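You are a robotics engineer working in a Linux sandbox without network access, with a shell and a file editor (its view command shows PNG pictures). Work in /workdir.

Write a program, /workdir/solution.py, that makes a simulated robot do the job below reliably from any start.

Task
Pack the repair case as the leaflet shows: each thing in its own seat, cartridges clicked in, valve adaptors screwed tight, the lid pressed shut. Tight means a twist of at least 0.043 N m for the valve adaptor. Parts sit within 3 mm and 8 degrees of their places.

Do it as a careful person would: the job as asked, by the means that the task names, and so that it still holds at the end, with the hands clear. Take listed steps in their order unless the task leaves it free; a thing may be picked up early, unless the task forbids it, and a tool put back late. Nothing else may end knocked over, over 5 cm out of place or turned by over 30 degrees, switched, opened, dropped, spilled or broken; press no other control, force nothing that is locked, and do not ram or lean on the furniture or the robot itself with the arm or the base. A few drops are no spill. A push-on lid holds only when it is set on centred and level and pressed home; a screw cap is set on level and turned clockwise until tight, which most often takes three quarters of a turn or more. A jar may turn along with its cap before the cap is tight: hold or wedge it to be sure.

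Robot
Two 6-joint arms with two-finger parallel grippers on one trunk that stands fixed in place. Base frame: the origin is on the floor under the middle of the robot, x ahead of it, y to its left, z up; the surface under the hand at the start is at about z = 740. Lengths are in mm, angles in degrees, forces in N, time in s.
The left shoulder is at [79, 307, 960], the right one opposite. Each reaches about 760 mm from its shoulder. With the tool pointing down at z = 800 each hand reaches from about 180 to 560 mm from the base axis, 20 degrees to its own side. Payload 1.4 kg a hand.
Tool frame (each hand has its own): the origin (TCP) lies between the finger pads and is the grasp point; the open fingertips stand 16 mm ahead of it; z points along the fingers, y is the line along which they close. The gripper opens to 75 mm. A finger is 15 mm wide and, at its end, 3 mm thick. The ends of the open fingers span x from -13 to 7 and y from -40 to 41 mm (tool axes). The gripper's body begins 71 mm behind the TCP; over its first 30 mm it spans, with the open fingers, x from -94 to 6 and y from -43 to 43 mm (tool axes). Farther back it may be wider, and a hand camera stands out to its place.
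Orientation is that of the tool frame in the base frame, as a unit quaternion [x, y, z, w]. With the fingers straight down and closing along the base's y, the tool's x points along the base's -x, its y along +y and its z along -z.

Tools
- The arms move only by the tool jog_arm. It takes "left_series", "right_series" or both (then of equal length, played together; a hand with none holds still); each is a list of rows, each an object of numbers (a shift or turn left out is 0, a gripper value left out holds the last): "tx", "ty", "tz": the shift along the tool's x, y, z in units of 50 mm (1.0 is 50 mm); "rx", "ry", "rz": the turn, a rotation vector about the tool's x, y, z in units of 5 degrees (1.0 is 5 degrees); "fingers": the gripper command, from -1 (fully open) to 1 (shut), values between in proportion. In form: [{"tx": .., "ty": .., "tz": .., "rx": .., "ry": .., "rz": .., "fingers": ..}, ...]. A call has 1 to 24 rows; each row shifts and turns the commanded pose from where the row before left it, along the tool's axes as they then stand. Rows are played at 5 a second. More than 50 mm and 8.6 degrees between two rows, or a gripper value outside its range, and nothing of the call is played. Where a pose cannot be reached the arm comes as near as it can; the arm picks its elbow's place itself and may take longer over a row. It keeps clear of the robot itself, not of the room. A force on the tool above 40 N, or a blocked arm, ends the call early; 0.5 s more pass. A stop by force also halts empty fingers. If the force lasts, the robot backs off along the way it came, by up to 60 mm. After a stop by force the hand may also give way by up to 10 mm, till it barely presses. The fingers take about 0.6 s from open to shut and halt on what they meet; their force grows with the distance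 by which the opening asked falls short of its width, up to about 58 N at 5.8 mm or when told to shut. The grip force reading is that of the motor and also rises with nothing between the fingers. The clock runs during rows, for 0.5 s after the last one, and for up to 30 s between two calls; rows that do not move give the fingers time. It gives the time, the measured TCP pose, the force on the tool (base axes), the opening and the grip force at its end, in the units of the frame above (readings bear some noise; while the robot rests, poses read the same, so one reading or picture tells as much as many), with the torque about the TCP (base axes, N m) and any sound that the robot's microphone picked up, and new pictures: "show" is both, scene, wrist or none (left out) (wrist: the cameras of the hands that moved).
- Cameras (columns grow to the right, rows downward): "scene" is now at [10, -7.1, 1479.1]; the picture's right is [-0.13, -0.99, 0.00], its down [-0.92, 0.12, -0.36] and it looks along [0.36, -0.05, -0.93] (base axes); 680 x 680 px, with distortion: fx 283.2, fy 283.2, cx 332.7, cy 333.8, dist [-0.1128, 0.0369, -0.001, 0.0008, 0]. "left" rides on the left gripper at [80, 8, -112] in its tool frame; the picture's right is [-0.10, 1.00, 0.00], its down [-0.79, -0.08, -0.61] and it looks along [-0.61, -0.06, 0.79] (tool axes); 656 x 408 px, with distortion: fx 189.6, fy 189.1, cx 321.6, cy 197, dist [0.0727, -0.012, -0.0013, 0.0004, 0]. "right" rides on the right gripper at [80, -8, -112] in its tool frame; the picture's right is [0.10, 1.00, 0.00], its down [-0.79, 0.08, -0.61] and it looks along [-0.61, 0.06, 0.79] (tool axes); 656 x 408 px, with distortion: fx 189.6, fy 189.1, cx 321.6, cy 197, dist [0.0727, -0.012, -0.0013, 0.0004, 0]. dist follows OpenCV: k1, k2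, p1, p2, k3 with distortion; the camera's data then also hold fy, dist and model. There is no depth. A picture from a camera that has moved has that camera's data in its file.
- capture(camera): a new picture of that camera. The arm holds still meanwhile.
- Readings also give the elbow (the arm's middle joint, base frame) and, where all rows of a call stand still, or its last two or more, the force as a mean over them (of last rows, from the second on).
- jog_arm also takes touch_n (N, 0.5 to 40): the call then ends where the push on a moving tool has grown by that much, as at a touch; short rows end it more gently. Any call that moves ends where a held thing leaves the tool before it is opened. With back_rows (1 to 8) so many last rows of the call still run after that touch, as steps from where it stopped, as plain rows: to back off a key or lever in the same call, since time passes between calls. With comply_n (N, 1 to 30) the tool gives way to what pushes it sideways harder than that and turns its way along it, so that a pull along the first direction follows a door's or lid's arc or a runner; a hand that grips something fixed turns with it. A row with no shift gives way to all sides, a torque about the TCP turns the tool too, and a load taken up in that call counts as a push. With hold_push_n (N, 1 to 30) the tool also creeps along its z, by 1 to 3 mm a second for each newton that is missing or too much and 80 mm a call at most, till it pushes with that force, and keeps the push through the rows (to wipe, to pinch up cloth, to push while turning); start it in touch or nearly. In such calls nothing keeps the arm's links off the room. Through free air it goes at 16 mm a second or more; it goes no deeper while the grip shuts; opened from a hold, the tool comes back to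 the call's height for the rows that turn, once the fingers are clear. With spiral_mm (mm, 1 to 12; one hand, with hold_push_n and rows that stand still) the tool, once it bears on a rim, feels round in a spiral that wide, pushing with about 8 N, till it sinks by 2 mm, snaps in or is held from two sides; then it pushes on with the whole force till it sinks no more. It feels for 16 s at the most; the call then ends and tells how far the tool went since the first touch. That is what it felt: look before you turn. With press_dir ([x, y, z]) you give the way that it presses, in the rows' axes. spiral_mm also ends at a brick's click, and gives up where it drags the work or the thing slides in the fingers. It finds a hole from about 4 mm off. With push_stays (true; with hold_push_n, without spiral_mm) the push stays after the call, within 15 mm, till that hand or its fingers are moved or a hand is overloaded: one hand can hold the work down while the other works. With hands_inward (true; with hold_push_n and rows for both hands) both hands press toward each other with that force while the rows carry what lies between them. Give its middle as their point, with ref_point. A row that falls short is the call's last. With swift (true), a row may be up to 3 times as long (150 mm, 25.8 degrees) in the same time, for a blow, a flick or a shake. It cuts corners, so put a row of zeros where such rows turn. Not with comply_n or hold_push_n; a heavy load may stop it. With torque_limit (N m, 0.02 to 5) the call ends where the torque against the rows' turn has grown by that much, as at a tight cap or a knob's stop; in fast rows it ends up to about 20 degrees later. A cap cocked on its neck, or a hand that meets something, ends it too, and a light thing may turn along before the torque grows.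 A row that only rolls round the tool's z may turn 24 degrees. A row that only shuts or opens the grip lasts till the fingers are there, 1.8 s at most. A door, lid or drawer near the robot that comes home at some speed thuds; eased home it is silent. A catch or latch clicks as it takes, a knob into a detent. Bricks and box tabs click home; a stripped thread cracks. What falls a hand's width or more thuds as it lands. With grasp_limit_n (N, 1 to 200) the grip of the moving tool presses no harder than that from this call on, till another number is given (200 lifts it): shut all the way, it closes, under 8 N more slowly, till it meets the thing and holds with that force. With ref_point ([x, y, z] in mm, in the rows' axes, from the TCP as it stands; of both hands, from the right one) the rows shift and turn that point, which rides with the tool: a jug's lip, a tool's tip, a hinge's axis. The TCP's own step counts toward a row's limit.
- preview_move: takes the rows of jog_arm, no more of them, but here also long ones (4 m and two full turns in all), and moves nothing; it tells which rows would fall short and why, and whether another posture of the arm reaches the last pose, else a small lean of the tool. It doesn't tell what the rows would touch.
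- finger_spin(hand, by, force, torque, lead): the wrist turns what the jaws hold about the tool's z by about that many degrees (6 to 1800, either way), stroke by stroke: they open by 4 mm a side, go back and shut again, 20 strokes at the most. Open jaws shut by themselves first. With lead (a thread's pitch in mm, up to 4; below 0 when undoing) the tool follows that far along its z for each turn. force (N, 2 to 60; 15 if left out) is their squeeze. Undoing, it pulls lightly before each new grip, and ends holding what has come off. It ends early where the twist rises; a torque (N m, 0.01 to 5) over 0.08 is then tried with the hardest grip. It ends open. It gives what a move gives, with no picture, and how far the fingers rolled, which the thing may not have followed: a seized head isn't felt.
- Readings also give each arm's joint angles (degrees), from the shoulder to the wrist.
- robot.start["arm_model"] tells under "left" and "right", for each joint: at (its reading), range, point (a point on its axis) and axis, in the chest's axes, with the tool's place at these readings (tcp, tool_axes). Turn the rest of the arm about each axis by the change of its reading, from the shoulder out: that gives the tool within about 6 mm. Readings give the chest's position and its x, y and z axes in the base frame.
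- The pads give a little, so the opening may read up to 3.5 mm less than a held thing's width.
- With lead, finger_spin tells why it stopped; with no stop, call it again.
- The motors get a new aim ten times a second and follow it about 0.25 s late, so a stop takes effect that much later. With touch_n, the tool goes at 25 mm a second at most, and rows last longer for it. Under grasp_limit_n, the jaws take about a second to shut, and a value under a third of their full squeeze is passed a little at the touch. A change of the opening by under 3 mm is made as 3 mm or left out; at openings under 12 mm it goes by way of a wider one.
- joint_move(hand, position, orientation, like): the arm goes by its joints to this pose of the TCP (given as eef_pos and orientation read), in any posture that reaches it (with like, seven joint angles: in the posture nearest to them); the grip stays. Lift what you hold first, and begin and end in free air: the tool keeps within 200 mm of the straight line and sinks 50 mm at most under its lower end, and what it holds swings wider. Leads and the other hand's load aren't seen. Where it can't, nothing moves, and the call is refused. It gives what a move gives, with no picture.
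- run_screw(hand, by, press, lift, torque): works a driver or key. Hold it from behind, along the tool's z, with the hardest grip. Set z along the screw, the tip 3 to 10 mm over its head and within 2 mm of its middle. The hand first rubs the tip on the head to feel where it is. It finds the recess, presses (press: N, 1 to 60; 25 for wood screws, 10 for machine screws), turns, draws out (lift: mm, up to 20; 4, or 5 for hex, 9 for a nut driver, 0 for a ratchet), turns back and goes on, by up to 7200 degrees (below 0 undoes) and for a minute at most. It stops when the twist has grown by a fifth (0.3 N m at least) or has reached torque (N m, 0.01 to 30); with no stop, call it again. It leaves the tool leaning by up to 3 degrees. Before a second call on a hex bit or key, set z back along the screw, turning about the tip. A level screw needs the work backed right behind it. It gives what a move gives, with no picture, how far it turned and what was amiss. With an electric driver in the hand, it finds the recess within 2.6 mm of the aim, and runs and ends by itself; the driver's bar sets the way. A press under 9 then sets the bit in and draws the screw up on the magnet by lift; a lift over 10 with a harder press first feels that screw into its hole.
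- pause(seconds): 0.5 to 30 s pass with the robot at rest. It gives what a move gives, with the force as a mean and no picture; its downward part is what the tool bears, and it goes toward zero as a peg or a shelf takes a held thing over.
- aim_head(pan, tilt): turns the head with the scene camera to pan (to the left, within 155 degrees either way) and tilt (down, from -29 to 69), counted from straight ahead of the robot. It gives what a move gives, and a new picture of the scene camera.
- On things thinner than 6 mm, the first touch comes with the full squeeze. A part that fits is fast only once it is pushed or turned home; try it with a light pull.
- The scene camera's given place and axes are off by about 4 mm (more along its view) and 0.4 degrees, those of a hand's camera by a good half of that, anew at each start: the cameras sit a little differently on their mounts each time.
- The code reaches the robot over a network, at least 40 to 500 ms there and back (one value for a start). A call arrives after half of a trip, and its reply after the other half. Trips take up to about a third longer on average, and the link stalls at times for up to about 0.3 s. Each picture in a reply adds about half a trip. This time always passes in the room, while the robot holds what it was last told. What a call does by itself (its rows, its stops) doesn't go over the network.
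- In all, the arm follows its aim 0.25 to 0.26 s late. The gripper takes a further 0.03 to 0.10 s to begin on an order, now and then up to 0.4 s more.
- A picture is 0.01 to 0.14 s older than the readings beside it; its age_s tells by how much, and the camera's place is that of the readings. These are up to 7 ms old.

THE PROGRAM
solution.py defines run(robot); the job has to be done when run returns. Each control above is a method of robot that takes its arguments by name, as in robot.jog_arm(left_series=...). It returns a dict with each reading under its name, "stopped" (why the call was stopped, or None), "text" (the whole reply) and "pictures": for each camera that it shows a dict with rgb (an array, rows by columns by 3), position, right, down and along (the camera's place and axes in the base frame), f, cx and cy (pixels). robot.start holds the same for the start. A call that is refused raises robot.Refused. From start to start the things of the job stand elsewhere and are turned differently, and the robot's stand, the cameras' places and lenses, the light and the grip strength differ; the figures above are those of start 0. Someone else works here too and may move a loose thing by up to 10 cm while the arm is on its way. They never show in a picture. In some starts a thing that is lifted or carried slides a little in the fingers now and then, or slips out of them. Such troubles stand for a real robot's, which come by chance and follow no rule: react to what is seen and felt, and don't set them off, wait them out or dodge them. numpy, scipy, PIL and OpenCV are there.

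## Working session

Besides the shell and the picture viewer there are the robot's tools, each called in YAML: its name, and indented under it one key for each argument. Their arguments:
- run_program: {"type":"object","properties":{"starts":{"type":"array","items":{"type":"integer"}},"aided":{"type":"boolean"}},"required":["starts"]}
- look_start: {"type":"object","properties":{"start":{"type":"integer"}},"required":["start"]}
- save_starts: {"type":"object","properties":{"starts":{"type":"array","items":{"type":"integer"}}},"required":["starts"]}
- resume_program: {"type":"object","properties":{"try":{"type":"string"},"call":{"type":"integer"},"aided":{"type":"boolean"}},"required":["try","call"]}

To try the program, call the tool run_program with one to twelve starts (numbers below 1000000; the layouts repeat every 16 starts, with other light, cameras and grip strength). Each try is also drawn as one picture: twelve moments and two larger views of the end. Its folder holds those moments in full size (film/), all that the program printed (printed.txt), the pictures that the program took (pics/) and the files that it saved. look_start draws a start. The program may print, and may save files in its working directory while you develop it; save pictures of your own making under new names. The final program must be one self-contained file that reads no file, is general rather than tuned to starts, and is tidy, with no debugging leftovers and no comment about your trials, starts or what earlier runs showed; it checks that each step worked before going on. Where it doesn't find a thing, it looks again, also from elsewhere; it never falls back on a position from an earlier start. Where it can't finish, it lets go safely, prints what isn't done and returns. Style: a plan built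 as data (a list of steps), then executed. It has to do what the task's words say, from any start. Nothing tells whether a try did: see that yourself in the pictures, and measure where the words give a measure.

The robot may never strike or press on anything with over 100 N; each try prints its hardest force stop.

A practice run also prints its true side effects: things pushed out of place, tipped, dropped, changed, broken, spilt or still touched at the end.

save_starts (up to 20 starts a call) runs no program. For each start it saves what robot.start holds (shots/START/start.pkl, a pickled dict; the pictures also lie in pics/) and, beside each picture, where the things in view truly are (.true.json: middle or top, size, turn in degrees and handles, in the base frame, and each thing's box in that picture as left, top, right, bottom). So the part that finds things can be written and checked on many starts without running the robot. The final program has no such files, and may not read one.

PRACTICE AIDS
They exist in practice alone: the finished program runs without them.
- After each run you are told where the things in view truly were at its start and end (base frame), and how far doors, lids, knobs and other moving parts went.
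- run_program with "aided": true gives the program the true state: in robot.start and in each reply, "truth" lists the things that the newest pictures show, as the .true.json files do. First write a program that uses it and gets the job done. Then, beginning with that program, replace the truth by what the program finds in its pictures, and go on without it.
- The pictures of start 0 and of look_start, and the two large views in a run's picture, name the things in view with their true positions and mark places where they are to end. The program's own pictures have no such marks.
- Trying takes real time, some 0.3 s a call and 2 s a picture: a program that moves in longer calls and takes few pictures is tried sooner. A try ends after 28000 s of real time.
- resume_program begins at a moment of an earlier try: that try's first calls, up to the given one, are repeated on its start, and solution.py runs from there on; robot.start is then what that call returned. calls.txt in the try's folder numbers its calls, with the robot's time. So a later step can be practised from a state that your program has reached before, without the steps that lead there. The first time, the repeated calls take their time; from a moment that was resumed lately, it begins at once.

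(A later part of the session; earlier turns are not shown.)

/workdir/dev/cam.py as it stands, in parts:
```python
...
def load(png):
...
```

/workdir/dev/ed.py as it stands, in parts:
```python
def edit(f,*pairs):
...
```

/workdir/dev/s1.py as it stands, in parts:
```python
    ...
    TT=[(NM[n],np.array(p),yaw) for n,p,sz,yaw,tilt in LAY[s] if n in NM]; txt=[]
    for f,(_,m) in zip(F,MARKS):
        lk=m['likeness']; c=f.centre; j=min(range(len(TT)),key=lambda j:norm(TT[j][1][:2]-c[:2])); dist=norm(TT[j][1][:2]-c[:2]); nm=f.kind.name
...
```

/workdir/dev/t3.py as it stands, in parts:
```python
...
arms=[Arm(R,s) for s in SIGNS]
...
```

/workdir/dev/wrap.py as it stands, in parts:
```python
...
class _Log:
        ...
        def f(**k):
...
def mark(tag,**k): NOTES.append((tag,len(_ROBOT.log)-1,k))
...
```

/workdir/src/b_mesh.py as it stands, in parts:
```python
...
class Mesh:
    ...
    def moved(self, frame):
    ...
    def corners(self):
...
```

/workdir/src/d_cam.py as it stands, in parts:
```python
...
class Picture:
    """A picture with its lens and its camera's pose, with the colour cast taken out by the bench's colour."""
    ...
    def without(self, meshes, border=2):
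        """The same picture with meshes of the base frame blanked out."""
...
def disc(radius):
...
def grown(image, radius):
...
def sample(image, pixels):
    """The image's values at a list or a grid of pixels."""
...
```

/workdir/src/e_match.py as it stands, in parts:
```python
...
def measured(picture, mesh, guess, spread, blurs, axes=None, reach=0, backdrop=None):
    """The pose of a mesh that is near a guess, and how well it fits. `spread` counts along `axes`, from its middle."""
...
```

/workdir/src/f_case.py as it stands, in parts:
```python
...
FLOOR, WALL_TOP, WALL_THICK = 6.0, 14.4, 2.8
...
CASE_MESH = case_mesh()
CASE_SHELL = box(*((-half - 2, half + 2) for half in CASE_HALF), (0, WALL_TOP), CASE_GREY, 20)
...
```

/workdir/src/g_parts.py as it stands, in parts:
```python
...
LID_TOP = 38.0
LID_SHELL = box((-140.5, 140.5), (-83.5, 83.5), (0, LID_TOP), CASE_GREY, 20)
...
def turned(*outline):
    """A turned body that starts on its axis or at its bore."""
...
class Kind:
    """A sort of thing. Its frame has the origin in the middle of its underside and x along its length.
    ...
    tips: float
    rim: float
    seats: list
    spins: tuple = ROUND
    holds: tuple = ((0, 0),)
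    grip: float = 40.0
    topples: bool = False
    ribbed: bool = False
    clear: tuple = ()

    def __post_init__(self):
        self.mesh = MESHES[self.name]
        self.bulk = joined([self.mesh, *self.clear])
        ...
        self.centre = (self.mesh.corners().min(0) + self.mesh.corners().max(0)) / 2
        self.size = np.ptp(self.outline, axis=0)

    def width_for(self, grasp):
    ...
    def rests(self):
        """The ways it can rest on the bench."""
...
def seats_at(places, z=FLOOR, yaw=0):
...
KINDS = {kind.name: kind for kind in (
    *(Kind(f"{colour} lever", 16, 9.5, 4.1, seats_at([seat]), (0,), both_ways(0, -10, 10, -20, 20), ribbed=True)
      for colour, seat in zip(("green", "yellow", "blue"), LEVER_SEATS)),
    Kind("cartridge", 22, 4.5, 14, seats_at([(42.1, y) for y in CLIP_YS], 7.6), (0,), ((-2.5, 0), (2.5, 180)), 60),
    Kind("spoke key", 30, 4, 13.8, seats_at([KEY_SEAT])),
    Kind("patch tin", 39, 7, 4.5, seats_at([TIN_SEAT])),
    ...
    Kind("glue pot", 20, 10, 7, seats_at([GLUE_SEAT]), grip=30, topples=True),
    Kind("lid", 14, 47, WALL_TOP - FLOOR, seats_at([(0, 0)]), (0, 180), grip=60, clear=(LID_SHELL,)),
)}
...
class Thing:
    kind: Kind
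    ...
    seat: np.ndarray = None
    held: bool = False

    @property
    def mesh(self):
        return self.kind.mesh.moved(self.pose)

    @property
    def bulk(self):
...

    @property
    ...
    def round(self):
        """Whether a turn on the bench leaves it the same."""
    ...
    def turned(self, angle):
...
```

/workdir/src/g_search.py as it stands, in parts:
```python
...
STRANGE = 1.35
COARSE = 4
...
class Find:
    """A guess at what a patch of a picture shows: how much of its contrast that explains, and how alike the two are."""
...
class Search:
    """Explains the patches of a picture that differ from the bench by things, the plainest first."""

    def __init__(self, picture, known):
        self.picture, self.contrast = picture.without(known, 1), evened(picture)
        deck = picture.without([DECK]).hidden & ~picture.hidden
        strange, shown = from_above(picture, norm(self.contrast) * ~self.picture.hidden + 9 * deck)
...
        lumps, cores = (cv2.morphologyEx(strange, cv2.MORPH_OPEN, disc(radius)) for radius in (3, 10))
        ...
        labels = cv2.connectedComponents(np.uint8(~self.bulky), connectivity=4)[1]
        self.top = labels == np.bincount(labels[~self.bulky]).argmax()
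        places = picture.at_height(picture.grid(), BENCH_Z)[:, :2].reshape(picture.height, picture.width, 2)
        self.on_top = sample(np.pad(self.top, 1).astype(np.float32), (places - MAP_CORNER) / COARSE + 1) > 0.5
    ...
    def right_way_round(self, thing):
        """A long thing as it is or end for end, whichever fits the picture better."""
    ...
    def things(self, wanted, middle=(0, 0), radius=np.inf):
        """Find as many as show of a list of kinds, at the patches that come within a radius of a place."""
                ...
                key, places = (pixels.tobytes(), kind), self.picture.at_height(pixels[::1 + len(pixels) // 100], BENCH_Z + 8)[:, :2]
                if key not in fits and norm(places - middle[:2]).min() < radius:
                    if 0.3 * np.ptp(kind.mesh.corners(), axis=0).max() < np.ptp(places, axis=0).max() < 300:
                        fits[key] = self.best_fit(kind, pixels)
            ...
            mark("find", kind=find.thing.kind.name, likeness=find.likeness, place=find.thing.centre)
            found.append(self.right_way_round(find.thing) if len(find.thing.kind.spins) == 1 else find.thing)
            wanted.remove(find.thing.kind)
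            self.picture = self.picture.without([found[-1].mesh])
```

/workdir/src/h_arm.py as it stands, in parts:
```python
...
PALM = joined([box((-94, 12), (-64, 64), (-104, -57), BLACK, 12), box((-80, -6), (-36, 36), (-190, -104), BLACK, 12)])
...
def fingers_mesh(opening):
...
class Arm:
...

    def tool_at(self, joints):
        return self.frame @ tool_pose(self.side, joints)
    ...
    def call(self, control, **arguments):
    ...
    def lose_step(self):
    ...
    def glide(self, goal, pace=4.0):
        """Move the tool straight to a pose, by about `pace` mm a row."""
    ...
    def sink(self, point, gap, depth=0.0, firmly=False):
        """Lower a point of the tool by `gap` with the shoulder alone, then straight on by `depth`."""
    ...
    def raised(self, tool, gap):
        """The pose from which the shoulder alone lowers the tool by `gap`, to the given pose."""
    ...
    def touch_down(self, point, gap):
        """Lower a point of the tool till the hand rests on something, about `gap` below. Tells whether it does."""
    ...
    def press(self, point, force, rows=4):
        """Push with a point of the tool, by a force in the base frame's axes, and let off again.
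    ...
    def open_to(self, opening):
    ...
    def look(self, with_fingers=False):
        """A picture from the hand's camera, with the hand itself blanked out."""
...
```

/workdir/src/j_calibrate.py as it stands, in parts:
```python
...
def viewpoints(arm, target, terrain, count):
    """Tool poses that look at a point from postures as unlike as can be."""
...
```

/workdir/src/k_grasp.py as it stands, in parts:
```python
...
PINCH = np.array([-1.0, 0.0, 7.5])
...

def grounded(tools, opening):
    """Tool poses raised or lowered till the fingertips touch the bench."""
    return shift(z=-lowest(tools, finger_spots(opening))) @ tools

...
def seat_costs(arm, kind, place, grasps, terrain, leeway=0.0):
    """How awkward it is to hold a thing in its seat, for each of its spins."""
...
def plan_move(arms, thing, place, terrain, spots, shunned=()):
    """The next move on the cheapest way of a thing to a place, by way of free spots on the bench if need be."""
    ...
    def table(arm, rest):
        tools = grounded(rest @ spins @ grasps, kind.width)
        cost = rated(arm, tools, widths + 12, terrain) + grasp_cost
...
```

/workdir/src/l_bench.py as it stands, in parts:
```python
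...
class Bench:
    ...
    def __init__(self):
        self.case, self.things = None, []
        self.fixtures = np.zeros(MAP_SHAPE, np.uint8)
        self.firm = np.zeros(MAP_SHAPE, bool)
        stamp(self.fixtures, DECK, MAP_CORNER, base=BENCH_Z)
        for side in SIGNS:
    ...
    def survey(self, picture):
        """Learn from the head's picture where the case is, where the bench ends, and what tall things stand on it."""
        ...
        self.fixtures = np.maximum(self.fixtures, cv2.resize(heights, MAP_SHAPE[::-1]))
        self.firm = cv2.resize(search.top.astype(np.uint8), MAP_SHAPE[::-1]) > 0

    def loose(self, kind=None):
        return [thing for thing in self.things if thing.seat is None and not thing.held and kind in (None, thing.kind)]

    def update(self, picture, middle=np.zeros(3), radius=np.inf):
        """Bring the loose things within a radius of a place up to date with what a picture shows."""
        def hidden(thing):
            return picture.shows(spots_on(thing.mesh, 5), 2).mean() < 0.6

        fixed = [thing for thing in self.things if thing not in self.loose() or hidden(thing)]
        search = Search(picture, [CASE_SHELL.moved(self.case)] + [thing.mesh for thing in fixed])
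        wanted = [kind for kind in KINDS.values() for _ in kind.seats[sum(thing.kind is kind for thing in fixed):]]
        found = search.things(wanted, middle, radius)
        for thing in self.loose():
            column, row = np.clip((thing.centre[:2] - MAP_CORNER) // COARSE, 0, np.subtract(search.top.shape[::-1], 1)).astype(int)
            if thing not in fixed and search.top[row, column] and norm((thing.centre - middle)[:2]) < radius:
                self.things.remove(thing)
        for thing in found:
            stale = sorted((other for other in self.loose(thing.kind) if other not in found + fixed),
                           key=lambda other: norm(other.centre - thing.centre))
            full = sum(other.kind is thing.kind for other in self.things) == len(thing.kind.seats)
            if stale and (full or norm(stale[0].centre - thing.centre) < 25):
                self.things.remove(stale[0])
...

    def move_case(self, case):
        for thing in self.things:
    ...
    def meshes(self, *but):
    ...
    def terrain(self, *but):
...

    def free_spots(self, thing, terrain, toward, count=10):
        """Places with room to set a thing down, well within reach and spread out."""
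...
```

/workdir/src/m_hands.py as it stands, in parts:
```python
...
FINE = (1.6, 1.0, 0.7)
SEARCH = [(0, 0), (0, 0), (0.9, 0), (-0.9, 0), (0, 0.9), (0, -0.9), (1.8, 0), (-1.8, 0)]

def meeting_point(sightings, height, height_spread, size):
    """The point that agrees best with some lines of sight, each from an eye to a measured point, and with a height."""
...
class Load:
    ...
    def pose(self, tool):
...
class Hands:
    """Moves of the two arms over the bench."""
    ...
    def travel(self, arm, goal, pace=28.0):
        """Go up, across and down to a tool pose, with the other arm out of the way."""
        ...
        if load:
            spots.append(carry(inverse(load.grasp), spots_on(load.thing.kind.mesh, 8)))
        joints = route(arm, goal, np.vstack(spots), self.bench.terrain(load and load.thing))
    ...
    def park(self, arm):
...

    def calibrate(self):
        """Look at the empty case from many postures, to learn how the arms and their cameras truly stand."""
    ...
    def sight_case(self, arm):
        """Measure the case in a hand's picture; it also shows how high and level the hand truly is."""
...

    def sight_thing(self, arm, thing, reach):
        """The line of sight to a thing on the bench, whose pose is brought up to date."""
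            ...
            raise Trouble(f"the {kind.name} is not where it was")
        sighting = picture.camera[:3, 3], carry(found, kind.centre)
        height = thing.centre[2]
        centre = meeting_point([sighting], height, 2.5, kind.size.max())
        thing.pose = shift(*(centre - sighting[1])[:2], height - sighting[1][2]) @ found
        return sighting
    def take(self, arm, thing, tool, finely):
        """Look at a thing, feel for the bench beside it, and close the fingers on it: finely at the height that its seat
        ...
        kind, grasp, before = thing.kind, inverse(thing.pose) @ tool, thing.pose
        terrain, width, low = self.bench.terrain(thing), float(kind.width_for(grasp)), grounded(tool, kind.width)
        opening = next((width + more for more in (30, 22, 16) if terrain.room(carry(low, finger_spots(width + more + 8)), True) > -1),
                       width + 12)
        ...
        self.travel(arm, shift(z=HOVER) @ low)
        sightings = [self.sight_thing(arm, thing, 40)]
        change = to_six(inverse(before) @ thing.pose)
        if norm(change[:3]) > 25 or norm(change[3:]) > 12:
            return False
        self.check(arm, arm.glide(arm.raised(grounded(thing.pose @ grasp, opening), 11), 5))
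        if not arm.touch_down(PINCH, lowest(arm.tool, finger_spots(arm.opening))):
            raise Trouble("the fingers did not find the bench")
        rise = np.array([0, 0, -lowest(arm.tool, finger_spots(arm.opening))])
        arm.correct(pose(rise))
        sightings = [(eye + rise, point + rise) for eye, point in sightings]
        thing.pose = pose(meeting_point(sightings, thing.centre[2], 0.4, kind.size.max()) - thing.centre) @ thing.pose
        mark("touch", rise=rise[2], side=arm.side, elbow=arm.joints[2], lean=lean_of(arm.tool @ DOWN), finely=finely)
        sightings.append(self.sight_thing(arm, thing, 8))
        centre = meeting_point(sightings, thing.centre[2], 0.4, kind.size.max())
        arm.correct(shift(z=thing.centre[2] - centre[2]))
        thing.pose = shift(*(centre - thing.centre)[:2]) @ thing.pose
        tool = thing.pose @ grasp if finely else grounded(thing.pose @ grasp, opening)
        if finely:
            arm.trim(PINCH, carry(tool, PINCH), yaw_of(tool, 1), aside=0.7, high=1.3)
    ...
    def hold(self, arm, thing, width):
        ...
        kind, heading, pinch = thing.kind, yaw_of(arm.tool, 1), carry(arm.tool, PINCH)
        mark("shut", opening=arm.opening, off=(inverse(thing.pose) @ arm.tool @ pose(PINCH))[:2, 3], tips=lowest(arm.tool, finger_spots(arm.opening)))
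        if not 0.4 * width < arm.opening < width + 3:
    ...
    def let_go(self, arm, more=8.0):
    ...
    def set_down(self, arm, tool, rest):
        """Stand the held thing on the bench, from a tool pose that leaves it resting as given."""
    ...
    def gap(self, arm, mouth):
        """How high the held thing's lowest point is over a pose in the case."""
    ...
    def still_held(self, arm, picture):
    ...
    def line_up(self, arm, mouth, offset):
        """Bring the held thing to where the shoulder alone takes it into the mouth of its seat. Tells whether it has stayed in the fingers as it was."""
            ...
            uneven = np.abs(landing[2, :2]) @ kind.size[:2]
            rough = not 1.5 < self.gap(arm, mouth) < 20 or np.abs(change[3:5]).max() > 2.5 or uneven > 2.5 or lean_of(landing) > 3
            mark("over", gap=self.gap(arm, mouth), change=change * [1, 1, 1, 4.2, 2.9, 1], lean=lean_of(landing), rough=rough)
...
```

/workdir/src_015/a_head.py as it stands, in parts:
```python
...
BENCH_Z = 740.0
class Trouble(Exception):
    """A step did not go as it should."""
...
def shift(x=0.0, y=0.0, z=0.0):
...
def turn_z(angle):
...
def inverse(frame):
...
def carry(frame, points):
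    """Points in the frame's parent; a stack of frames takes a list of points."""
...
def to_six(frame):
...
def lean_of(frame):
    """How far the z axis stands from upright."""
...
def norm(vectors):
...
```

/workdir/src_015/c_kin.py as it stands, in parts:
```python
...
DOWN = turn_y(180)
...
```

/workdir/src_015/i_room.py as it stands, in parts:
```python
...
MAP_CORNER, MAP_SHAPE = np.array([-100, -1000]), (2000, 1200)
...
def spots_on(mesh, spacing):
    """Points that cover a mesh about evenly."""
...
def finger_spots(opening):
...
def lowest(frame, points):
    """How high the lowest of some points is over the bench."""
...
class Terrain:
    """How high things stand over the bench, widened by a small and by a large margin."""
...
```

View /workdir/v/a.png

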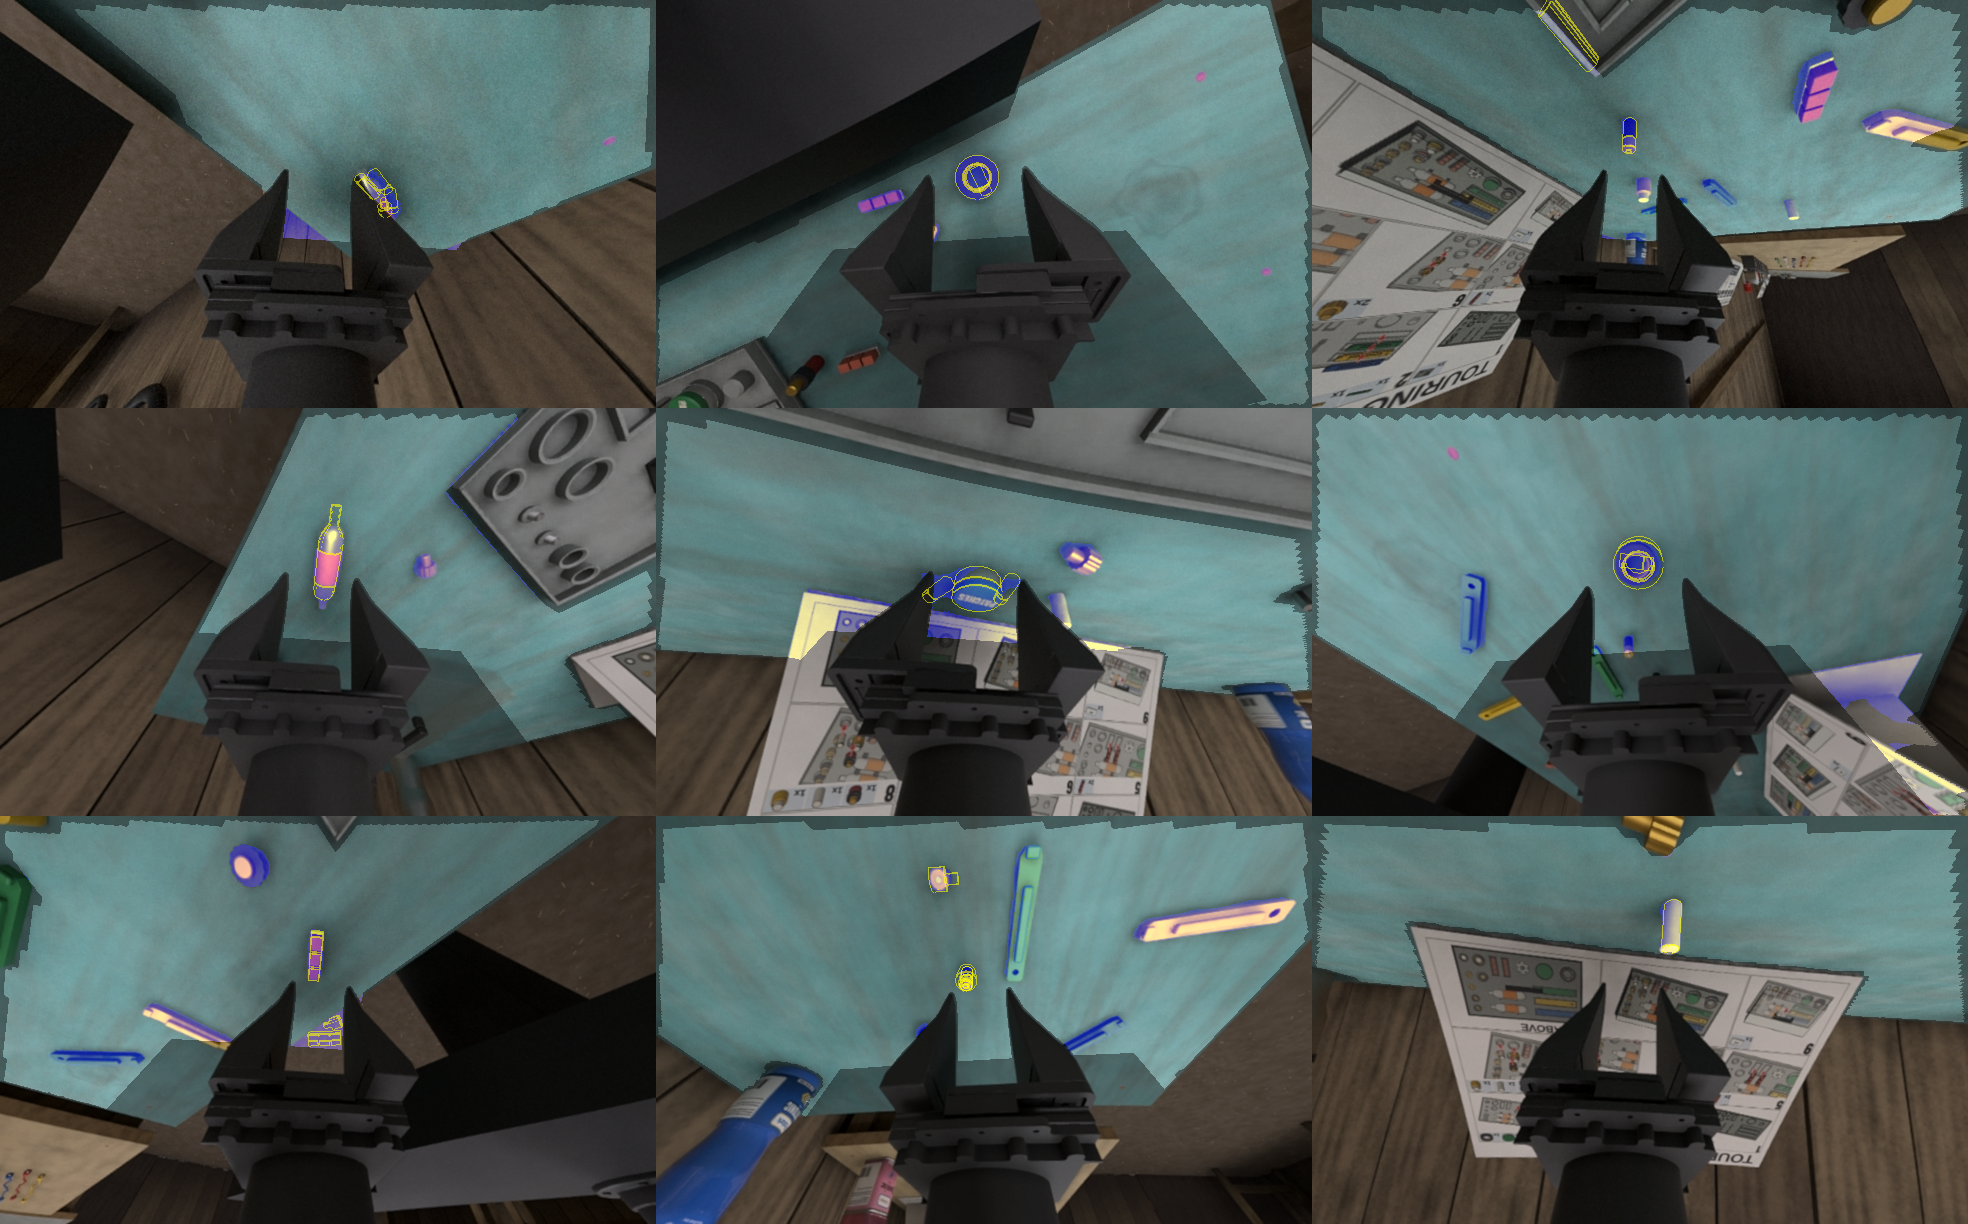

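```bash
cd /workdir/dev && python3 - <<'E'
from ed import edit
edit('g_search.py',
("""            found.append(self.right_way_round(find.thing) if len(find.thing.kind.spins) == 1 else find.thing)
            wanted.remove(find.thing.kind)
            self.picture = self.picture.without([found[-1].mesh])
""","""            find.thing = self.right_way_round(find.thing) if len(find.thing.kind.spins) == 1 else find.thing
            found.append(find)
            wanted.remove(find.thing.kind)
            self.picture = self.picture.without([find.thing.mesh])
            fits = {key: other for key, other in fits.items() if norm(other.thing.centre - find.thing.centre) > 70}
"""),
("    def __init__(self, picture, known):\n","    def __init__(self, picture, known, beyond=False):\n"),
("strange = ((strange > STRANGE) | ~shown).astype(np.uint8)","strange = ((strange > STRANGE) | ~shown).astype(np.uint8)"),
("        self.top = labels == np.bincount(labels[~self.bulky]).argmax()\n","        self.top = (labels == np.bincount(labels[~self.bulky], minlength=1).argmax()) & ~(self.bulky | beyond)\n"))
edit('g_parts.py',("    held: bool = False\n",""),("    clear: tuple = ()\n","    ledge: float = 0.0\n    clear: tuple = ()\n"),
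('Kind("lid", 14, 47, WALL_TOP - FLOOR, seats_at([(0, 0)]), (0, 180), grip=60, clear=(LID_SHELL,))','Kind("lid", 14, LID_TOP + 0.5, WALL_TOP - FLOOR, seats_at([(0, 0)]), (0, 180), grip=60, ledge=LID_TOP, clear=(LID_SHELL,))'))
edit('l_bench.py',(('    def loose(self','    def move_case'),'''    def loose(self, kind=None):
        return [thing for thing in self.things if thing.seat is None and kind in (None, thing.kind)]

    def missing(self):
        return [kind for kind in KINDS.values() for _ in kind.seats[sum(thing.kind is kind for thing in self.things):]]

    def search(self, picture, known=()):
        return Search(picture, [CASE_SHELL.moved(self.case), *(thing.mesh for thing in known)], self.beyond)

    def update(self, picture):
        """Find the loose things anew in the head's picture. Those at the rim of what it shows stay as they were known."""
        search = self.search(picture)
        plain = cv2.erode(search.top.astype(np.uint8), disc(4))
        unseen = [thing for thing in self.loose() if not sample(plain, [(thing.centre[:2] - MAP_CORNER) / COARSE]).any()]
        self.things = [thing for thing in self.things if thing.seat is not None]
        self.things += [find.thing for find in search.things(self.missing())]
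        for thing in unseen:
            if thing.kind in self.missing() and all(norm(other.centre - thing.centre) > 20 for other in self.things):
                self.things.append(thing)

'''),
("        self.firm = np.zeros(MAP_SHAPE, bool)\n","        self.firm, self.beyond = np.zeros(MAP_SHAPE, bool), False\n"),
("MAP_SHAPE[::-1]) > 0\n","MAP_SHAPE[::-1]) > 0\n        self.beyond = grown(np.uint8(search.top), 16) == 0\n"))
edit('k_grasp.py',('''def grounded(tools, opening):
    """Tool poses raised or lowered till the fingertips touch the bench."""
    return shift(z=-lowest(tools, finger_spots(opening))) @ tools''','''def grounded(tools, opening, ledge):
    """Tool poses raised or lowered till the fingertips touch the bench, or a ledge over it."""
    return shift(z=ledge - lowest(tools, finger_spots(opening))) @ tools'''),
("grounded(rest @ spins @ grasps, kind.width)","grounded(rest @ spins @ grasps, kind.width, kind.ledge)"))
edit('m_hands.py',
("spots_on(load.thing.kind.mesh, 8)","spots_on(load.thing.kind.bulk, 8)"),
("grounded(tool, kind.width)\n","grounded(tool, kind.width, kind.ledge)\n"),
(("    def sight_thing(self","        sighting = picture"),'''    def sight_thing(self, arm, thing, widely):
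        """The line of sight to a thing on the bench, whose pose is brought up to date. Widely, it may lie any way nearby."""
        def fit(guess):
            spread = [15, 15, 8, 0.05, 0.05, 0.01 if guess.round else 12]
            return measured(picture, kind.mesh, guess.pose, spread, (2.5, *FINE), reach=40 if widely and guess is thing else 8)

        kind, picture, guesses = thing.kind, arm.look().without(self.bench.meshes(thing), 0), [thing]
        if widely:
            guesses += [find.thing for find in self.bench.search(picture).things([kind], thing.centre, 90)]
            guesses += [guess.turned(180) for guess in guesses if not guess.round and len(kind.spins) != 2]
        fits = list(map(fit, guesses))
        found, score = max(fits, key=lambda each: each[1] - norm((carry(each[0], kind.centre) - thing.centre)[:2]) / 400)
        mark("thing", side=arm.side, kind=kind.name, guess=thing.pose, found=found, score=score, camera=picture.camera, tool=arm.tool, scores=[round(f[1], 2) for f in fits])
        if score < 0.45:
            raise Trouble(f"the {kind.name} is not where it was")
'''),
("""        height = thing.centre[2]
        centre = meeting_point([sighting], height, 2.5, kind.size.max())
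""","""        height = BENCH_Z + carry(kind.rests()[int(lean_of(found) > 45)], kind.centre)[2]
        centre = meeting_point([sighting], height, 2.5, kind.span)
"""),
("self.sight_thing(arm, thing, 40)","self.sight_thing(arm, thing, True)"),("self.sight_thing(arm, thing, 8)","self.sight_thing(arm, thing, False)"),
("""        change = to_six(inverse(before) @ thing.pose)
        if norm(change[:3]) > 25 or norm(change[3:]) > 12:
            return False
""","""        spin = min(turn_z(np.array(kind.spins)), key=lambda spin: norm(to_six(inverse(before) @ thing.pose @ spin)[3:]))
        thing.pose = thing.pose @ spin
        change = to_six(inverse(before) @ thing.pose)
        if norm(change[:3]) > 25 or norm(change[3:]) > 12:
            return False
"""),
("grounded(thing.pose @ grasp, opening), 11)","grounded(thing.pose @ grasp, opening, kind.ledge), 11)"),
("""        if not arm.touch_down(PINCH, lowest(arm.tool, finger_spots(arm.opening))):""","""        if not arm.touch_down(PINCH, arm.tip_height - kind.ledge):"""),
("rise = np.array([0, 0, -lowest(arm.tool, finger_spots(arm.opening))])","rise = np.array([0, 0, kind.ledge - arm.tip_height])"),
("pose(meeting_point(sightings, thing.centre[2], 0.4, kind.size.max())","pose(meeting_point(sightings, thing.centre[2], 0.4, kind.span)"),
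("centre = meeting_point(sightings, thing.centre[2], 0.4, kind.size.max())","centre = meeting_point(sightings, thing.centre[2], 0.4, kind.span)"),
("else grounded(thing.pose @ grasp, opening)\n","else grounded(thing.pose @ grasp, opening, kind.ledge)\n"),
("            arm.touch_down(PINCH, lowest(arm.tool, finger_spots(arm.opening)))","            arm.touch_down(PINCH, arm.tip_height - kind.ledge)"),
("tips=lowest(arm.tool, finger_spots(arm.opening))","tips=arm.tip_height"),
("uneven > 2.5 or","uneven > max(2.5, kind.size[0] / 45) or"),
('''    def calibrate(self):''','''    def head_picture(self):
        """The bench from the head, with both arms out of the way."""
        for arm in self.arms:
            self.park(arm)
        picture = Picture(self.robot.aim_head(pan=0, tilt=60)["pictures"]["scene"])
        return picture.without([part.moved(arm.tool) for arm in self.arms for part in (PALM, fingers_mesh(arm.opening))], 7)

    def seek(self, kinds):
        """Look for things with the hands' cameras, first along the near edge where the head does not see."""
        bench, finds = self.bench, []
        for place in LOOKOUTS:
            arm, wanted = self.arms[int(place[1] < 0)], [kind for kind in bench.missing() if kind in kinds]
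            for tool in viewpoints(arm, np.array([*place, BENCH_Z]), bench.terrain(), 1) if wanted else []:
                arm.open_to(0)
                self.travel(arm, tool, 40)
                finds += bench.search(arm.look(), bench.things).things(wanted, place, 220)
                mark("seek", side=arm.side, camera=arm.tool @ arm.mount, tool=arm.tool, finds=[(find.thing.kind.name, round(find.likeness, 2), find.thing.centre.round().tolist()) for find in finds])
                bench.adopt([find for find in finds if find.likeness > 0.88])
        bench.adopt(finds)

    def calibrate(self):'''),
("SEARCH = [","LOOKOUTS = [(x, y) for x, ys in ((200, (120, 400, -400, -120)), (420, (-150, -450, 450, 150))) for y in ys]\nSEARCH = ["))
edit('l_bench.py',('''        for thing in unseen:
            if thing.kind in self.missing() and all(norm(other.centre - thing.centre) > 20 for other in self.things):
                self.things.append(thing)
''','''        self.adopt([Find(thing, thing.kind.mesh) for thing in unseen])

    def adopt(self, finds):
        """Take up the likeliest finds of things that are missing."""
        for find in sorted(finds, key=lambda find: -find.likeness):
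            if find.thing.kind in self.missing() and all(norm(other.centre - find.thing.centre) > 20 for other in self.things):
                self.things.append(find.thing)
'''),("[CASE_MESH.moved(self.case)] + [thing.bulk for thing in self.things if thing not in but]","[CASE_MESH.moved(self.case)] + [thing.bulk for thing in self.things if thing not in but]"),
("        self.case, self.things = None, []\n","        self.case, self.things = None, []\n"))
edit('l_bench.py',("        return Terrain(self.fixtures, [CASE_MESH.moved(self.case)] + [thing.bulk for thing in self.things if thing not in but])",
"        case = [] if self.case is None else [CASE_MESH.moved(self.case)]\n        return Terrain(self.fixtures, case + [thing.bulk for thing in self.things if thing not in but])"))
edit('g_parts.py',("        self.size = np.ptp(self.outline, axis=0)\n","        self.size, self.span = np.ptp(self.outline, axis=0), np.ptp(self.mesh.corners(), axis=0).max()\n"))
edit('g_search.py',("0.3 * np.ptp(kind.mesh.corners(), axis=0).max() <","0.3 * kind.span <"),("norm(places - middle[:2])","norm(places - middle[:2])"))
edit('h_arm.py',("    def tool_at(self, joints):",'''    @property
    def tip_height(self):
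        return lowest(self.tool, finger_spots(self.opening))

    def tool_at(self, joints):'''))
E
sed -i 's/for f,(_,m) in zip(F,MARKS):/for f,(_,m) in zip(F,MARKS):/' s1.py
cat > ysetup.py <<'E'
np.set_printoptions(linewidth=200,suppress=True,precision=1)
def setup(robot):
    H=Hands(robot); B=H.bench; P=H.head_picture(); B.survey(P); B.update(P)
    H.calibrate(); mark('begin',kind='seek',missing=[k.name for k in B.missing()]); H.seek(B.missing())
    mark('things',missing=[k.name for k in B.missing()],case=B.case)
    return H
def fetch(H,k,seat):
    B=H.bench
    for it in range(6):
        t=min(B.loose(k),key=lambda t:t.pose[0,3]) if it==0 else t
        ter=B.terrain(t); m=plan_move(H.arms,t,B.case@seat,ter,B.free_spots(t,ter,(B.case@seat)[:3,3]))
        if m is None: raise Trouble('no plan')
        mark('plan',cost=m.cost,side=m.arm.side,direct=m.leave is None,tilt=lean_of(m.take@DOWN))
        if not H.take(m.arm,t,m.take,m.leave is None): continue
        if m.leave is None: return m.arm,t
        H.set_down(m.arm,m.leave,m.rest)
    raise Trouble('too many moves')
def heard(txt): return [l for l in txt.split('\n') if 'heard' in l]
def bail(H,e):
    print(e); mark('trouble',why=str(e))
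    for a in H.arms:
        if a.load:
            try:
                if a.load.measured_at is None: raise Trouble('')
                H.set_down(a,a.load.measured_at,a.load.thing.kind.rests()[0])
            except Trouble:
                if a.load: H.let_go(a)
E
cat > y7.py <<'E'

def run(robot):
    H=setup(robot); B=H.bench; k=KINDS['valve adaptor']
    for n,seat in enumerate(k.seats):
        mark('begin',kind=k.name)
        try:
            a,t=fetch(H,k,seat); load=a.load
            cost=seat_costs(a,k,B.case@seat,load.grasp,B.terrain(t),leeway=2.5); mouth=seat@turn_z(k.spins[cost.argmin()])@shift(z=k.rim)
            H.travel(a,a.raised(B.case@mouth@load.grasp,15))
            for off in SEARCH[:4]:
                H.line_up(a,mouth,off); a.sink(load.foot,H.gap(a,mouth)+4.5,k.rim-3.5,firmly=True); P=H.sight_case(a); g=H.gap(a,mouth)
                mark('sunk',gap=g,joints=a.joints,off=to_six(inverse(B.case@mouth)@load.pose(a.tool))); H.still_held(a,P)
                if g<-2: break
                a.sink(load.foot,min(g,0)-11)
            a.load=None; t.seat=mouth@shift(z=-k.rim); t.pose=B.case@t.seat
            for rep in range(3):
                kw=dict(by=[180,720,360][rep],force=(15,8)[n],lead=1.0,**({'torque':0.06} if n==0 else {}))
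                r=a.call('finger_spin',hand=a.side,**kw); a.lose_step(); print(n,kw,round(r['time_s']),r['stopped'],[l for l in r['text'].split('\n') if not l.startswith(('left_','right_','chest','head','time'))])
                P=H.sight_case(a); mark('spun',side=a.side,kind=k.name,camera=P.camera,tool=a.tool,case=B.case,found=t.pose,score=1,off=to_six(inverse(B.case@mouth)@load.pose(a.tool)),opening=a.opening)
            a.glide(shift(z=30)@a.tool,2.5); P=H.sight_case(a); mark('done',side=a.side,camera=P.camera,tool=a.tool,case=B.case,kind=k.name,found=t.pose,guess=t.pose,score=1)
        except Trouble as e: bail(H,e)
    k=KINDS['lid']; mark('begin',kind='lid')
    try:
        t=B.loose(k)[0]; a=H.arms[1]; a.open_to(75)
        for tool in viewpoints(a,t.centre,B.terrain(),5):
            H.travel(a,tool,40); P=a.look(); mark('lidview',side=a.side,kind='lid',camera=P.camera,tool=a.tool,found=t.pose,score=1)
        seat=k.seats[0]; a,t=fetch(H,k,seat); load=a.load
        cost=seat_costs(a,k,B.case@seat,load.grasp,B.terrain(t),leeway=2.5); mouth=seat@turn_z(k.spins[cost.argmin()])@shift(z=k.rim)
        H.travel(a,a.raised(B.case@mouth@load.grasp,15))
        for off in SEARCH[:4]:
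            H.line_up(a,mouth,off); a.sink(load.foot,H.gap(a,mouth)+4.5,k.rim-3.5,firmly=True); P=H.sight_case(a); g=H.gap(a,mouth)
            mark('sunk',gap=g,joints=a.joints,off=to_six(inverse(B.case@mouth)@load.pose(a.tool)),text=heard(a.reply['text'])); H.still_held(a,P)
            txt=''
            for F in (6,14,22,30,37):
                txt=a.press(PINCH,[0,0,-F]); mark('press',F=F,off=to_six(inverse(B.case@mouth)@load.pose(a.tool)),text=heard(txt))
                if heard(txt): break
            P=H.sight_case(a); mark('pressed',off=to_six(inverse(B.case@mouth)@load.pose(a.tool)))
            if heard(txt): break
            a.sink(load.foot,min(g,0)-11)
        H.let_go(a); P=a.look(); mark('done',side=a.side,camera=P.camera,tool=a.tool,case=B.case,kind=k.name,found=B.case@seat,guess=t.pose,score=1)
    except Trouble as e: bail(H,e)
    H.head_picture()
E
cd .. && ./build.sh dev/ysetup.py dev/y7.py && cd dev && python3 s1.py 7 14 | cut -c1-250
```

```text
1900 solution.py
7 13 14s  MISS [('cartridge', array([ 190., -481.])), ('cartridge', array([ 209., -265.])), ('glue pot', array([177., 391.])), ('lamp cell', array([178., 480.])), ('chalk', array([175.,   9.]))]
14 18 13s  MISS []
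```

run_program:
  starts: [10,7,3,13]
  aided: true

```text
start 10: the program ran to its end; ended at 324 s after 130 calls; force stops 0; side effects: none; picture: runs/018_start10/film.png
truly, at the start (base frame, mm): repair case middle [353.0, -64.0, 751.0], turned -90.0 degrees; tyre lever middle [428.0, 326.0, 746.0], turned -84.0 degrees; tyre lever middle [266.0, 280.0, 746.0], turned -51.0 degrees; tyre lever middle [529.0, 334.0, 746.0], turned -168.0 degrees; rim tape middle [204.0, 382.0, 748.0], turned -95.0 degrees; patch tin middle [365.0, 357.0, 749.0], turned -117.0 degrees; round spoke key middle [494.0, 72.0, 746.0], turned 40.0 degrees; brake pad middle [185.0, 284.0, 747.0], turned 173.0 degrees; brake pad middle [333.0, 176.0, 747.0], turned 174.0 degrees; glue pot middle [503.0, 230.0, 755.0], turned 12.0 degrees; marking chalk middle [345.0, 415.0, 755.0], turned -171.0 degrees; inflator head middle [321.0, 121.0, 755.0], turned -131.0 degrees; lamp cell middle [453.0, 132.0, 755.0], turned 108.0 degrees; lamp cell middle [656.0, 297.0, 755.0], turned -153.0 degrees; gas cartridge middle [253.0, -398.0, 751.0], turned -20.0 degrees; gas cartridge middle [212.0, -541.0, 751.0], turned 42.0 degrees
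truly, at the end (base frame, mm): repair case middle [353.0, -64.0, 751.0], turned -90.0 degrees; tyre lever middle [428.0, 326.0, 746.0], turned -84.0 degrees; tyre lever middle [266.0, 280.0, 746.0], turned -51.0 degrees; tyre lever middle [529.0, 334.0, 746.0], turned -168.0 degrees; rim tape middle [204.0, 382.0, 748.0], turned -95.0 degrees; patch tin middle [365.0, 357.0, 749.0], turned -117.0 degrees; round spoke key middle [494.0, 72.0, 746.0], turned 40.0 degrees; brake pad middle [185.0, 284.0, 747.0], turned 173.0 degrees; brake pad middle [333.0, 176.0, 747.0], turned 174.0 degrees; glue pot middle [503.0, 230.0, 755.0], turned 12.0 degrees; marking chalk middle [345.0, 415.0, 755.0], turned -171.0 degrees; inflator head middle [321.0, 121.0, 755.0], turned -131.0 degrees; lamp cell middle [453.0, 132.0, 755.0], turned 108.0 degrees; lamp cell middle [656.0, 297.0, 755.0], turned -153.0 degrees; gas cartridge middle [253.0, -398.0, 751.0], turned -20.0 degrees; gas cartridge middle [212.0, -541.0, 751.0], turned 42.0 degrees
the fingers missed the valve adaptor
the fingers missed the valve adaptor
the lid is not where it was
real 335 cpu 35

start 7: the program ran to its end; ended at 833 s after 224 calls; force stops 0; side effects: none; picture: runs/018_start7/film.png
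truly, at the start (base frame, mm): repair case middle [326.0, 82.0, 751.0], turned -88.0 degrees; tyre lever middle [466.0, 353.0, 746.0], turned -114.0 degrees; tyre lever middle [358.0, 374.0, 746.0], turned 118.0 degrees; tyre lever middle [414.0, 530.0, 746.0], turned 15.0 degrees; rim tape middle [279.0, 383.0, 748.0], turned 68.0 degrees; patch tin middle [466.0, 154.0, 749.0], turned 57.0 degrees; round spoke key middle [475.0, 224.0, 746.0], turned -74.0 degrees; brake pad middle [233.0, 508.0, 747.0], turned 162.0 degrees; brake pad middle [217.0, 297.0, 747.0], turned -130.0 degrees; glue pot middle [177.0, 391.0, 755.0], turned 96.0 degrees; marking chalk middle [175.0, 9.0, 755.0], turned 38.0 degrees; inflator head middle [415.0, 268.0, 755.0], turned 127.0 degrees; lamp cell middle [545.0, 362.0, 755.0], turned -4.0 degrees; lamp cell middle [178.0, 480.0, 755.0], turned -47.0 degrees; gas cartridge middle [209.0, -265.0, 751.0], turned -69.0 degrees; gas cartridge middle [190.0, -481.0, 751.0], turned -176.0 degrees
truly, at the end (base frame, mm): repair case middle [330.0, 74.0, 751.0], turned -87.0 degrees; tyre lever middle [466.0, 353.0, 746.0], turned -114.0 degrees; tyre lever middle [358.0, 374.0, 746.0], turned 118.0 degrees; tyre lever middle [414.0, 530.0, 746.0], turned 15.0 degrees; rim tape middle [279.0, 383.0, 748.0], turned 68.0 degrees; patch tin middle [466.0, 154.0, 749.0], turned 57.0 degrees; round spoke key middle [475.0, 224.0, 746.0], turned -74.0 degrees; brake pad middle [233.0, 508.0, 747.0], turned 162.0 degrees; brake pad middle [217.0, 297.0, 747.0], turned -130.0 degrees; inflator head middle [415.0, 268.0, 755.0], turned 127.0 degrees; lamp cell middle [545.0, 362.0, 755.0], turned -4.0 degrees; gas cartridge middle [209.0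, -265.0, 751.0], turned -69.0 degrees; gas cartridge middle [190.0, -481.0, 751.0], turned -176.0 degrees; valve adaptor middle [218.0, -565.0, 747.0], turned -164.0 degrees; valve adaptor middle [314.0, -49.0, 765.0], turned 17.0 degrees; case lid middle [380.0, -438.0, 771.0], turned -98.0 degrees
0 {'by': 180, 'force': 15, 'lead': 1.0, 'torque': 0.06} 418 the arm has no room for the strokes ['fingers rolled: 5.0', 'strokes: 3', 'stopped: the arm has no room for the strokes']
0 {'by': 720, 'force': 15, 'lead': 1.0, 'torque': 0.06} 450 the arm has no room for the strokes ['fingers rolled: 3.0', 'strokes: 3', 'stopped: the arm has no room for the strokes']
0 {'by': 360, 'force': 15, 'lead': 1.0, 'torque': 0.06} 465 the grip shut on nothing ['fingers rolled: 0.0', 'strokes: 0', 'stopped: the grip shut on nothing']
1 {'by': 180, 'force': 8, 'lead': 1.0} 670 None ['fingers rolled: 172.0', 'strokes: 4']
1 {'by': 720, 'force': 8, 'lead': 1.0} 742 None ['fingers rolled: 3.0', 'strokes: 3']
1 {'by': 360, 'force': 8, 'lead': 1.0} 769 the arm has no room for the strokes ['fingers rolled: 3.0', 'strokes: 3', 'stopped: the arm has no room for the strokes']
the lid is not where it was
real 935 cpu 51

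start 3: the program ran to its end; ended at 730 s after 261 calls; force stops 0; side effects: rk adaptor2 on the floor; rk adaptor1 is still touched; picture: runs/018_start3/film.png
truly, at the start (base frame, mm): repair case middle [434.0, -34.0, 751.0], turned 82.0 degrees; tyre lever middle [241.0, 217.0, 746.0], turned -5.0 degrees; tyre lever middle [636.0, 213.0, 746.0], turned 126.0 degrees; tyre lever middle [581.0, 370.0, 746.0], turned -103.0 degrees; rim tape middle [363.0, 204.0, 748.0], turned -76.0 degrees; patch tin middle [207.0, 135.0, 749.0], turned 160.0 degrees; round spoke key middle [504.0, 259.0, 746.0], turned 92.0 degrees; brake pad middle [243.0, 65.0, 747.0], turned 120.0 degrees; brake pad middle [418.0, 284.0, 747.0], turned 162.0 degrees; glue pot middle [369.0, 277.0, 755.0], turned 38.0 degrees; marking chalk middle [235.0, -152.0, 755.0], turned -101.0 degrees; inflator head middle [509.0, 183.0, 755.0], turned -95.0 degrees; lamp cell middle [261.0, 291.0, 755.0], turned -142.0 degrees; lamp cell middle [443.0, 203.0, 755.0], turned -159.0 degrees; gas cartridge middle [240.0, -44.0, 751.0], turned 96.0 degrees; gas cartridge middle [297.0, -250.0, 751.0], turned -6.0 degrees
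truly, at the end (base frame, mm): repair case middle [197.0, 540.0, 886.0], turned -114.0 degrees; tyre lever middle [241.0, 217.0, 746.0], turned -5.0 degrees; tyre lever middle [636.0, 213.0, 746.0], turned 126.0 degrees; tyre lever middle [575.0, 389.0, 746.0], turned -112.0 degrees; rim tape middle [363.0, 204.0, 748.0], turned -76.0 degrees; patch tin middle [207.0, 135.0, 749.0], turned 160.0 degrees; round spoke key middle [442.0, 332.0, 746.0], turned 135.0 degrees; brake pad middle [243.0, 65.0, 747.0], turned 120.0 degrees; brake pad middle [417.0, 284.0, 747.0], turned 160.0 degrees; glue pot middle [369.0, 277.0, 755.0], turned 38.0 degrees; marking chalk middle [235.0, -152.0, 755.0], turned -101.0 degrees; inflator head middle [427.0, 259.0, 750.0], turned 177.0 degrees; lamp cell middle [261.0, 291.0, 755.0], turned -142.0 degrees; lamp cell middle [397.0, 221.0, 746.0], turned -165.0 degrees; gas cartridge middle [240.0, -44.0, 751.0], turned 96.0 degrees; gas cartridge middle [307.0, -238.0, 751.0], turned 24.0 degrees
0 {'by': 180, 'force': 15, 'lead': 1.0, 'torque': 0.06} 346 the arm has no room for the strokes ['fingers rolled: 3.0', 'strokes: 3', 'stopped: the arm has no room for the strokes']
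0 {'by': 720, 'force': 15, 'lead': 1.0, 'torque': 0.06} 369 the arm has no room for the strokes ['fingers rolled: 3.0', 'strokes: 3', 'stopped: the arm has no room for the strokes']
0 {'by': 360, 'force': 15, 'lead': 1.0, 'torque': 0.06} 392 the arm has no room for the strokes ['fingers rolled: 3.0', 'strokes: 3', 'stopped: the arm has no room for the strokes']
1 {'by': 180, 'force': 8, 'lead': 1.0} 569 None ['fingers rolled: 180.0', 'strokes: 2']
1 {'by': 720, 'force': 8, 'lead': 1.0} 594 the arm has no room for the strokes ['fingers rolled: 2.0', 'strokes: 2', 'stopped: the arm has no room for the strokes']
1 {'by': 360, 'force': 8, 'lead': 1.0} 618 the arm has no room for the strokes ['fingers rolled: 3.0', 'strokes: 3', 'stopped: the arm has no room for the strokes']
the case is not where it was
real 937 cpu 48

start 13: the program ran to its end; ended at 536 s after 173 calls; force stops 0; side effects: none; picture: runs/018_start13/film.png
truly, at the start (base frame, mm): repair case middle [390.0, -100.0, 751.0], turned -90.0 degrees; tyre lever middle [478.0, 356.0, 746.0], turned 0.0 degrees; tyre lever middle [322.0, 207.0, 746.0], turned 24.0 degrees; tyre lever middle [500.0, 240.0, 746.0], turned -3.0 degrees; rim tape middle [535.0, -128.0, 748.0], turned -87.0 degrees; patch tin middle [573.0, 179.0, 749.0], turned -99.0 degrees; round spoke key middle [415.0, 298.0, 746.0], turned -50.0 degrees; brake pad middle [686.0, 221.0, 747.0], turned 63.0 degrees; brake pad middle [390.0, 120.0, 747.0], turned -130.0 degrees; glue pot middle [284.0, 99.0, 755.0], turned 36.0 degrees; marking chalk middle [551.0, 17.0, 755.0], turned 32.0 degrees; inflator head middle [245.0, -47.0, 755.0], turned -78.0 degrees; lamp cell middle [307.0, 393.0, 755.0],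 turned 121.0 degrees; lamp cell middle [490.0, 76.0, 755.0], turned -26.0 degrees; gas cartridge middle [300.0, -413.0, 751.0], turned 70.0 degrees; gas cartridge middle [298.0, -527.0, 751.0], turned -173.0 degrees
truly, at the end (base frame, mm): repair case middle [389.0, -101.0, 751.0], turned -90.0 degrees; tyre lever middle [478.0, 356.0, 746.0], turned 0.0 degrees; tyre lever middle [322.0, 207.0, 746.0], turned 24.0 degrees; tyre lever middle [500.0, 240.0, 746.0], turned -3.0 degrees; rim tape middle [535.0, -128.0, 748.0], turned -87.0 degrees; patch tin middle [573.0, 179.0, 749.0], turned -99.0 degrees; round spoke key middle [415.0, 298.0, 746.0], turned -50.0 degrees; brake pad middle [686.0, 221.0, 747.0], turned 63.0 degrees; brake pad middle [390.0, 120.0, 747.0], turned -130.0 degrees; glue pot middle [284.0, 99.0, 755.0], turned 36.0 degrees; marking chalk middle [551.0, 17.0, 755.0], turned 32.0 degrees; inflator head middle [245.0, -47.0, 755.0], turned -78.0 degrees; lamp cell middle [307.0, 393.0, 755.0], turned 121.0 degrees; lamp cell middle [490.0, 76.0, 755.0], turned -26.0 degrees; gas cartridge middle [300.0, -413.0, 751.0], turned 70.0 degrees; gas cartridge middle [298.0, -527.0, 751.0], turned -173.0 degrees
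0 {'by': 180, 'force': 15, 'lead': 1.0, 'torque': 0.06} 284 the twist at the wrist rose to the torque asked for ['fingers rolled: 7.0', 'strokes: 2', 'stopped: the twist at the wrist rose to the torque asked for']
0 {'by': 720, 'force': 15, 'lead': 1.0, 'torque': 0.06} 324 the twist at the wrist rose to the torque asked for ['fingers rolled: 6.0', 'strokes: 2', 'stopped: the twist at the wrist rose to the torque asked for']
0 {'by': 360, 'force': 15, 'lead': 1.0, 'torque': 0.06} 374 the grip shut on nothing ['fingers rolled: 4.0', 'strokes: 1', 'stopped: the grip shut on nothing']
the valve adaptor is not where it was
real 575 cpu 35
```

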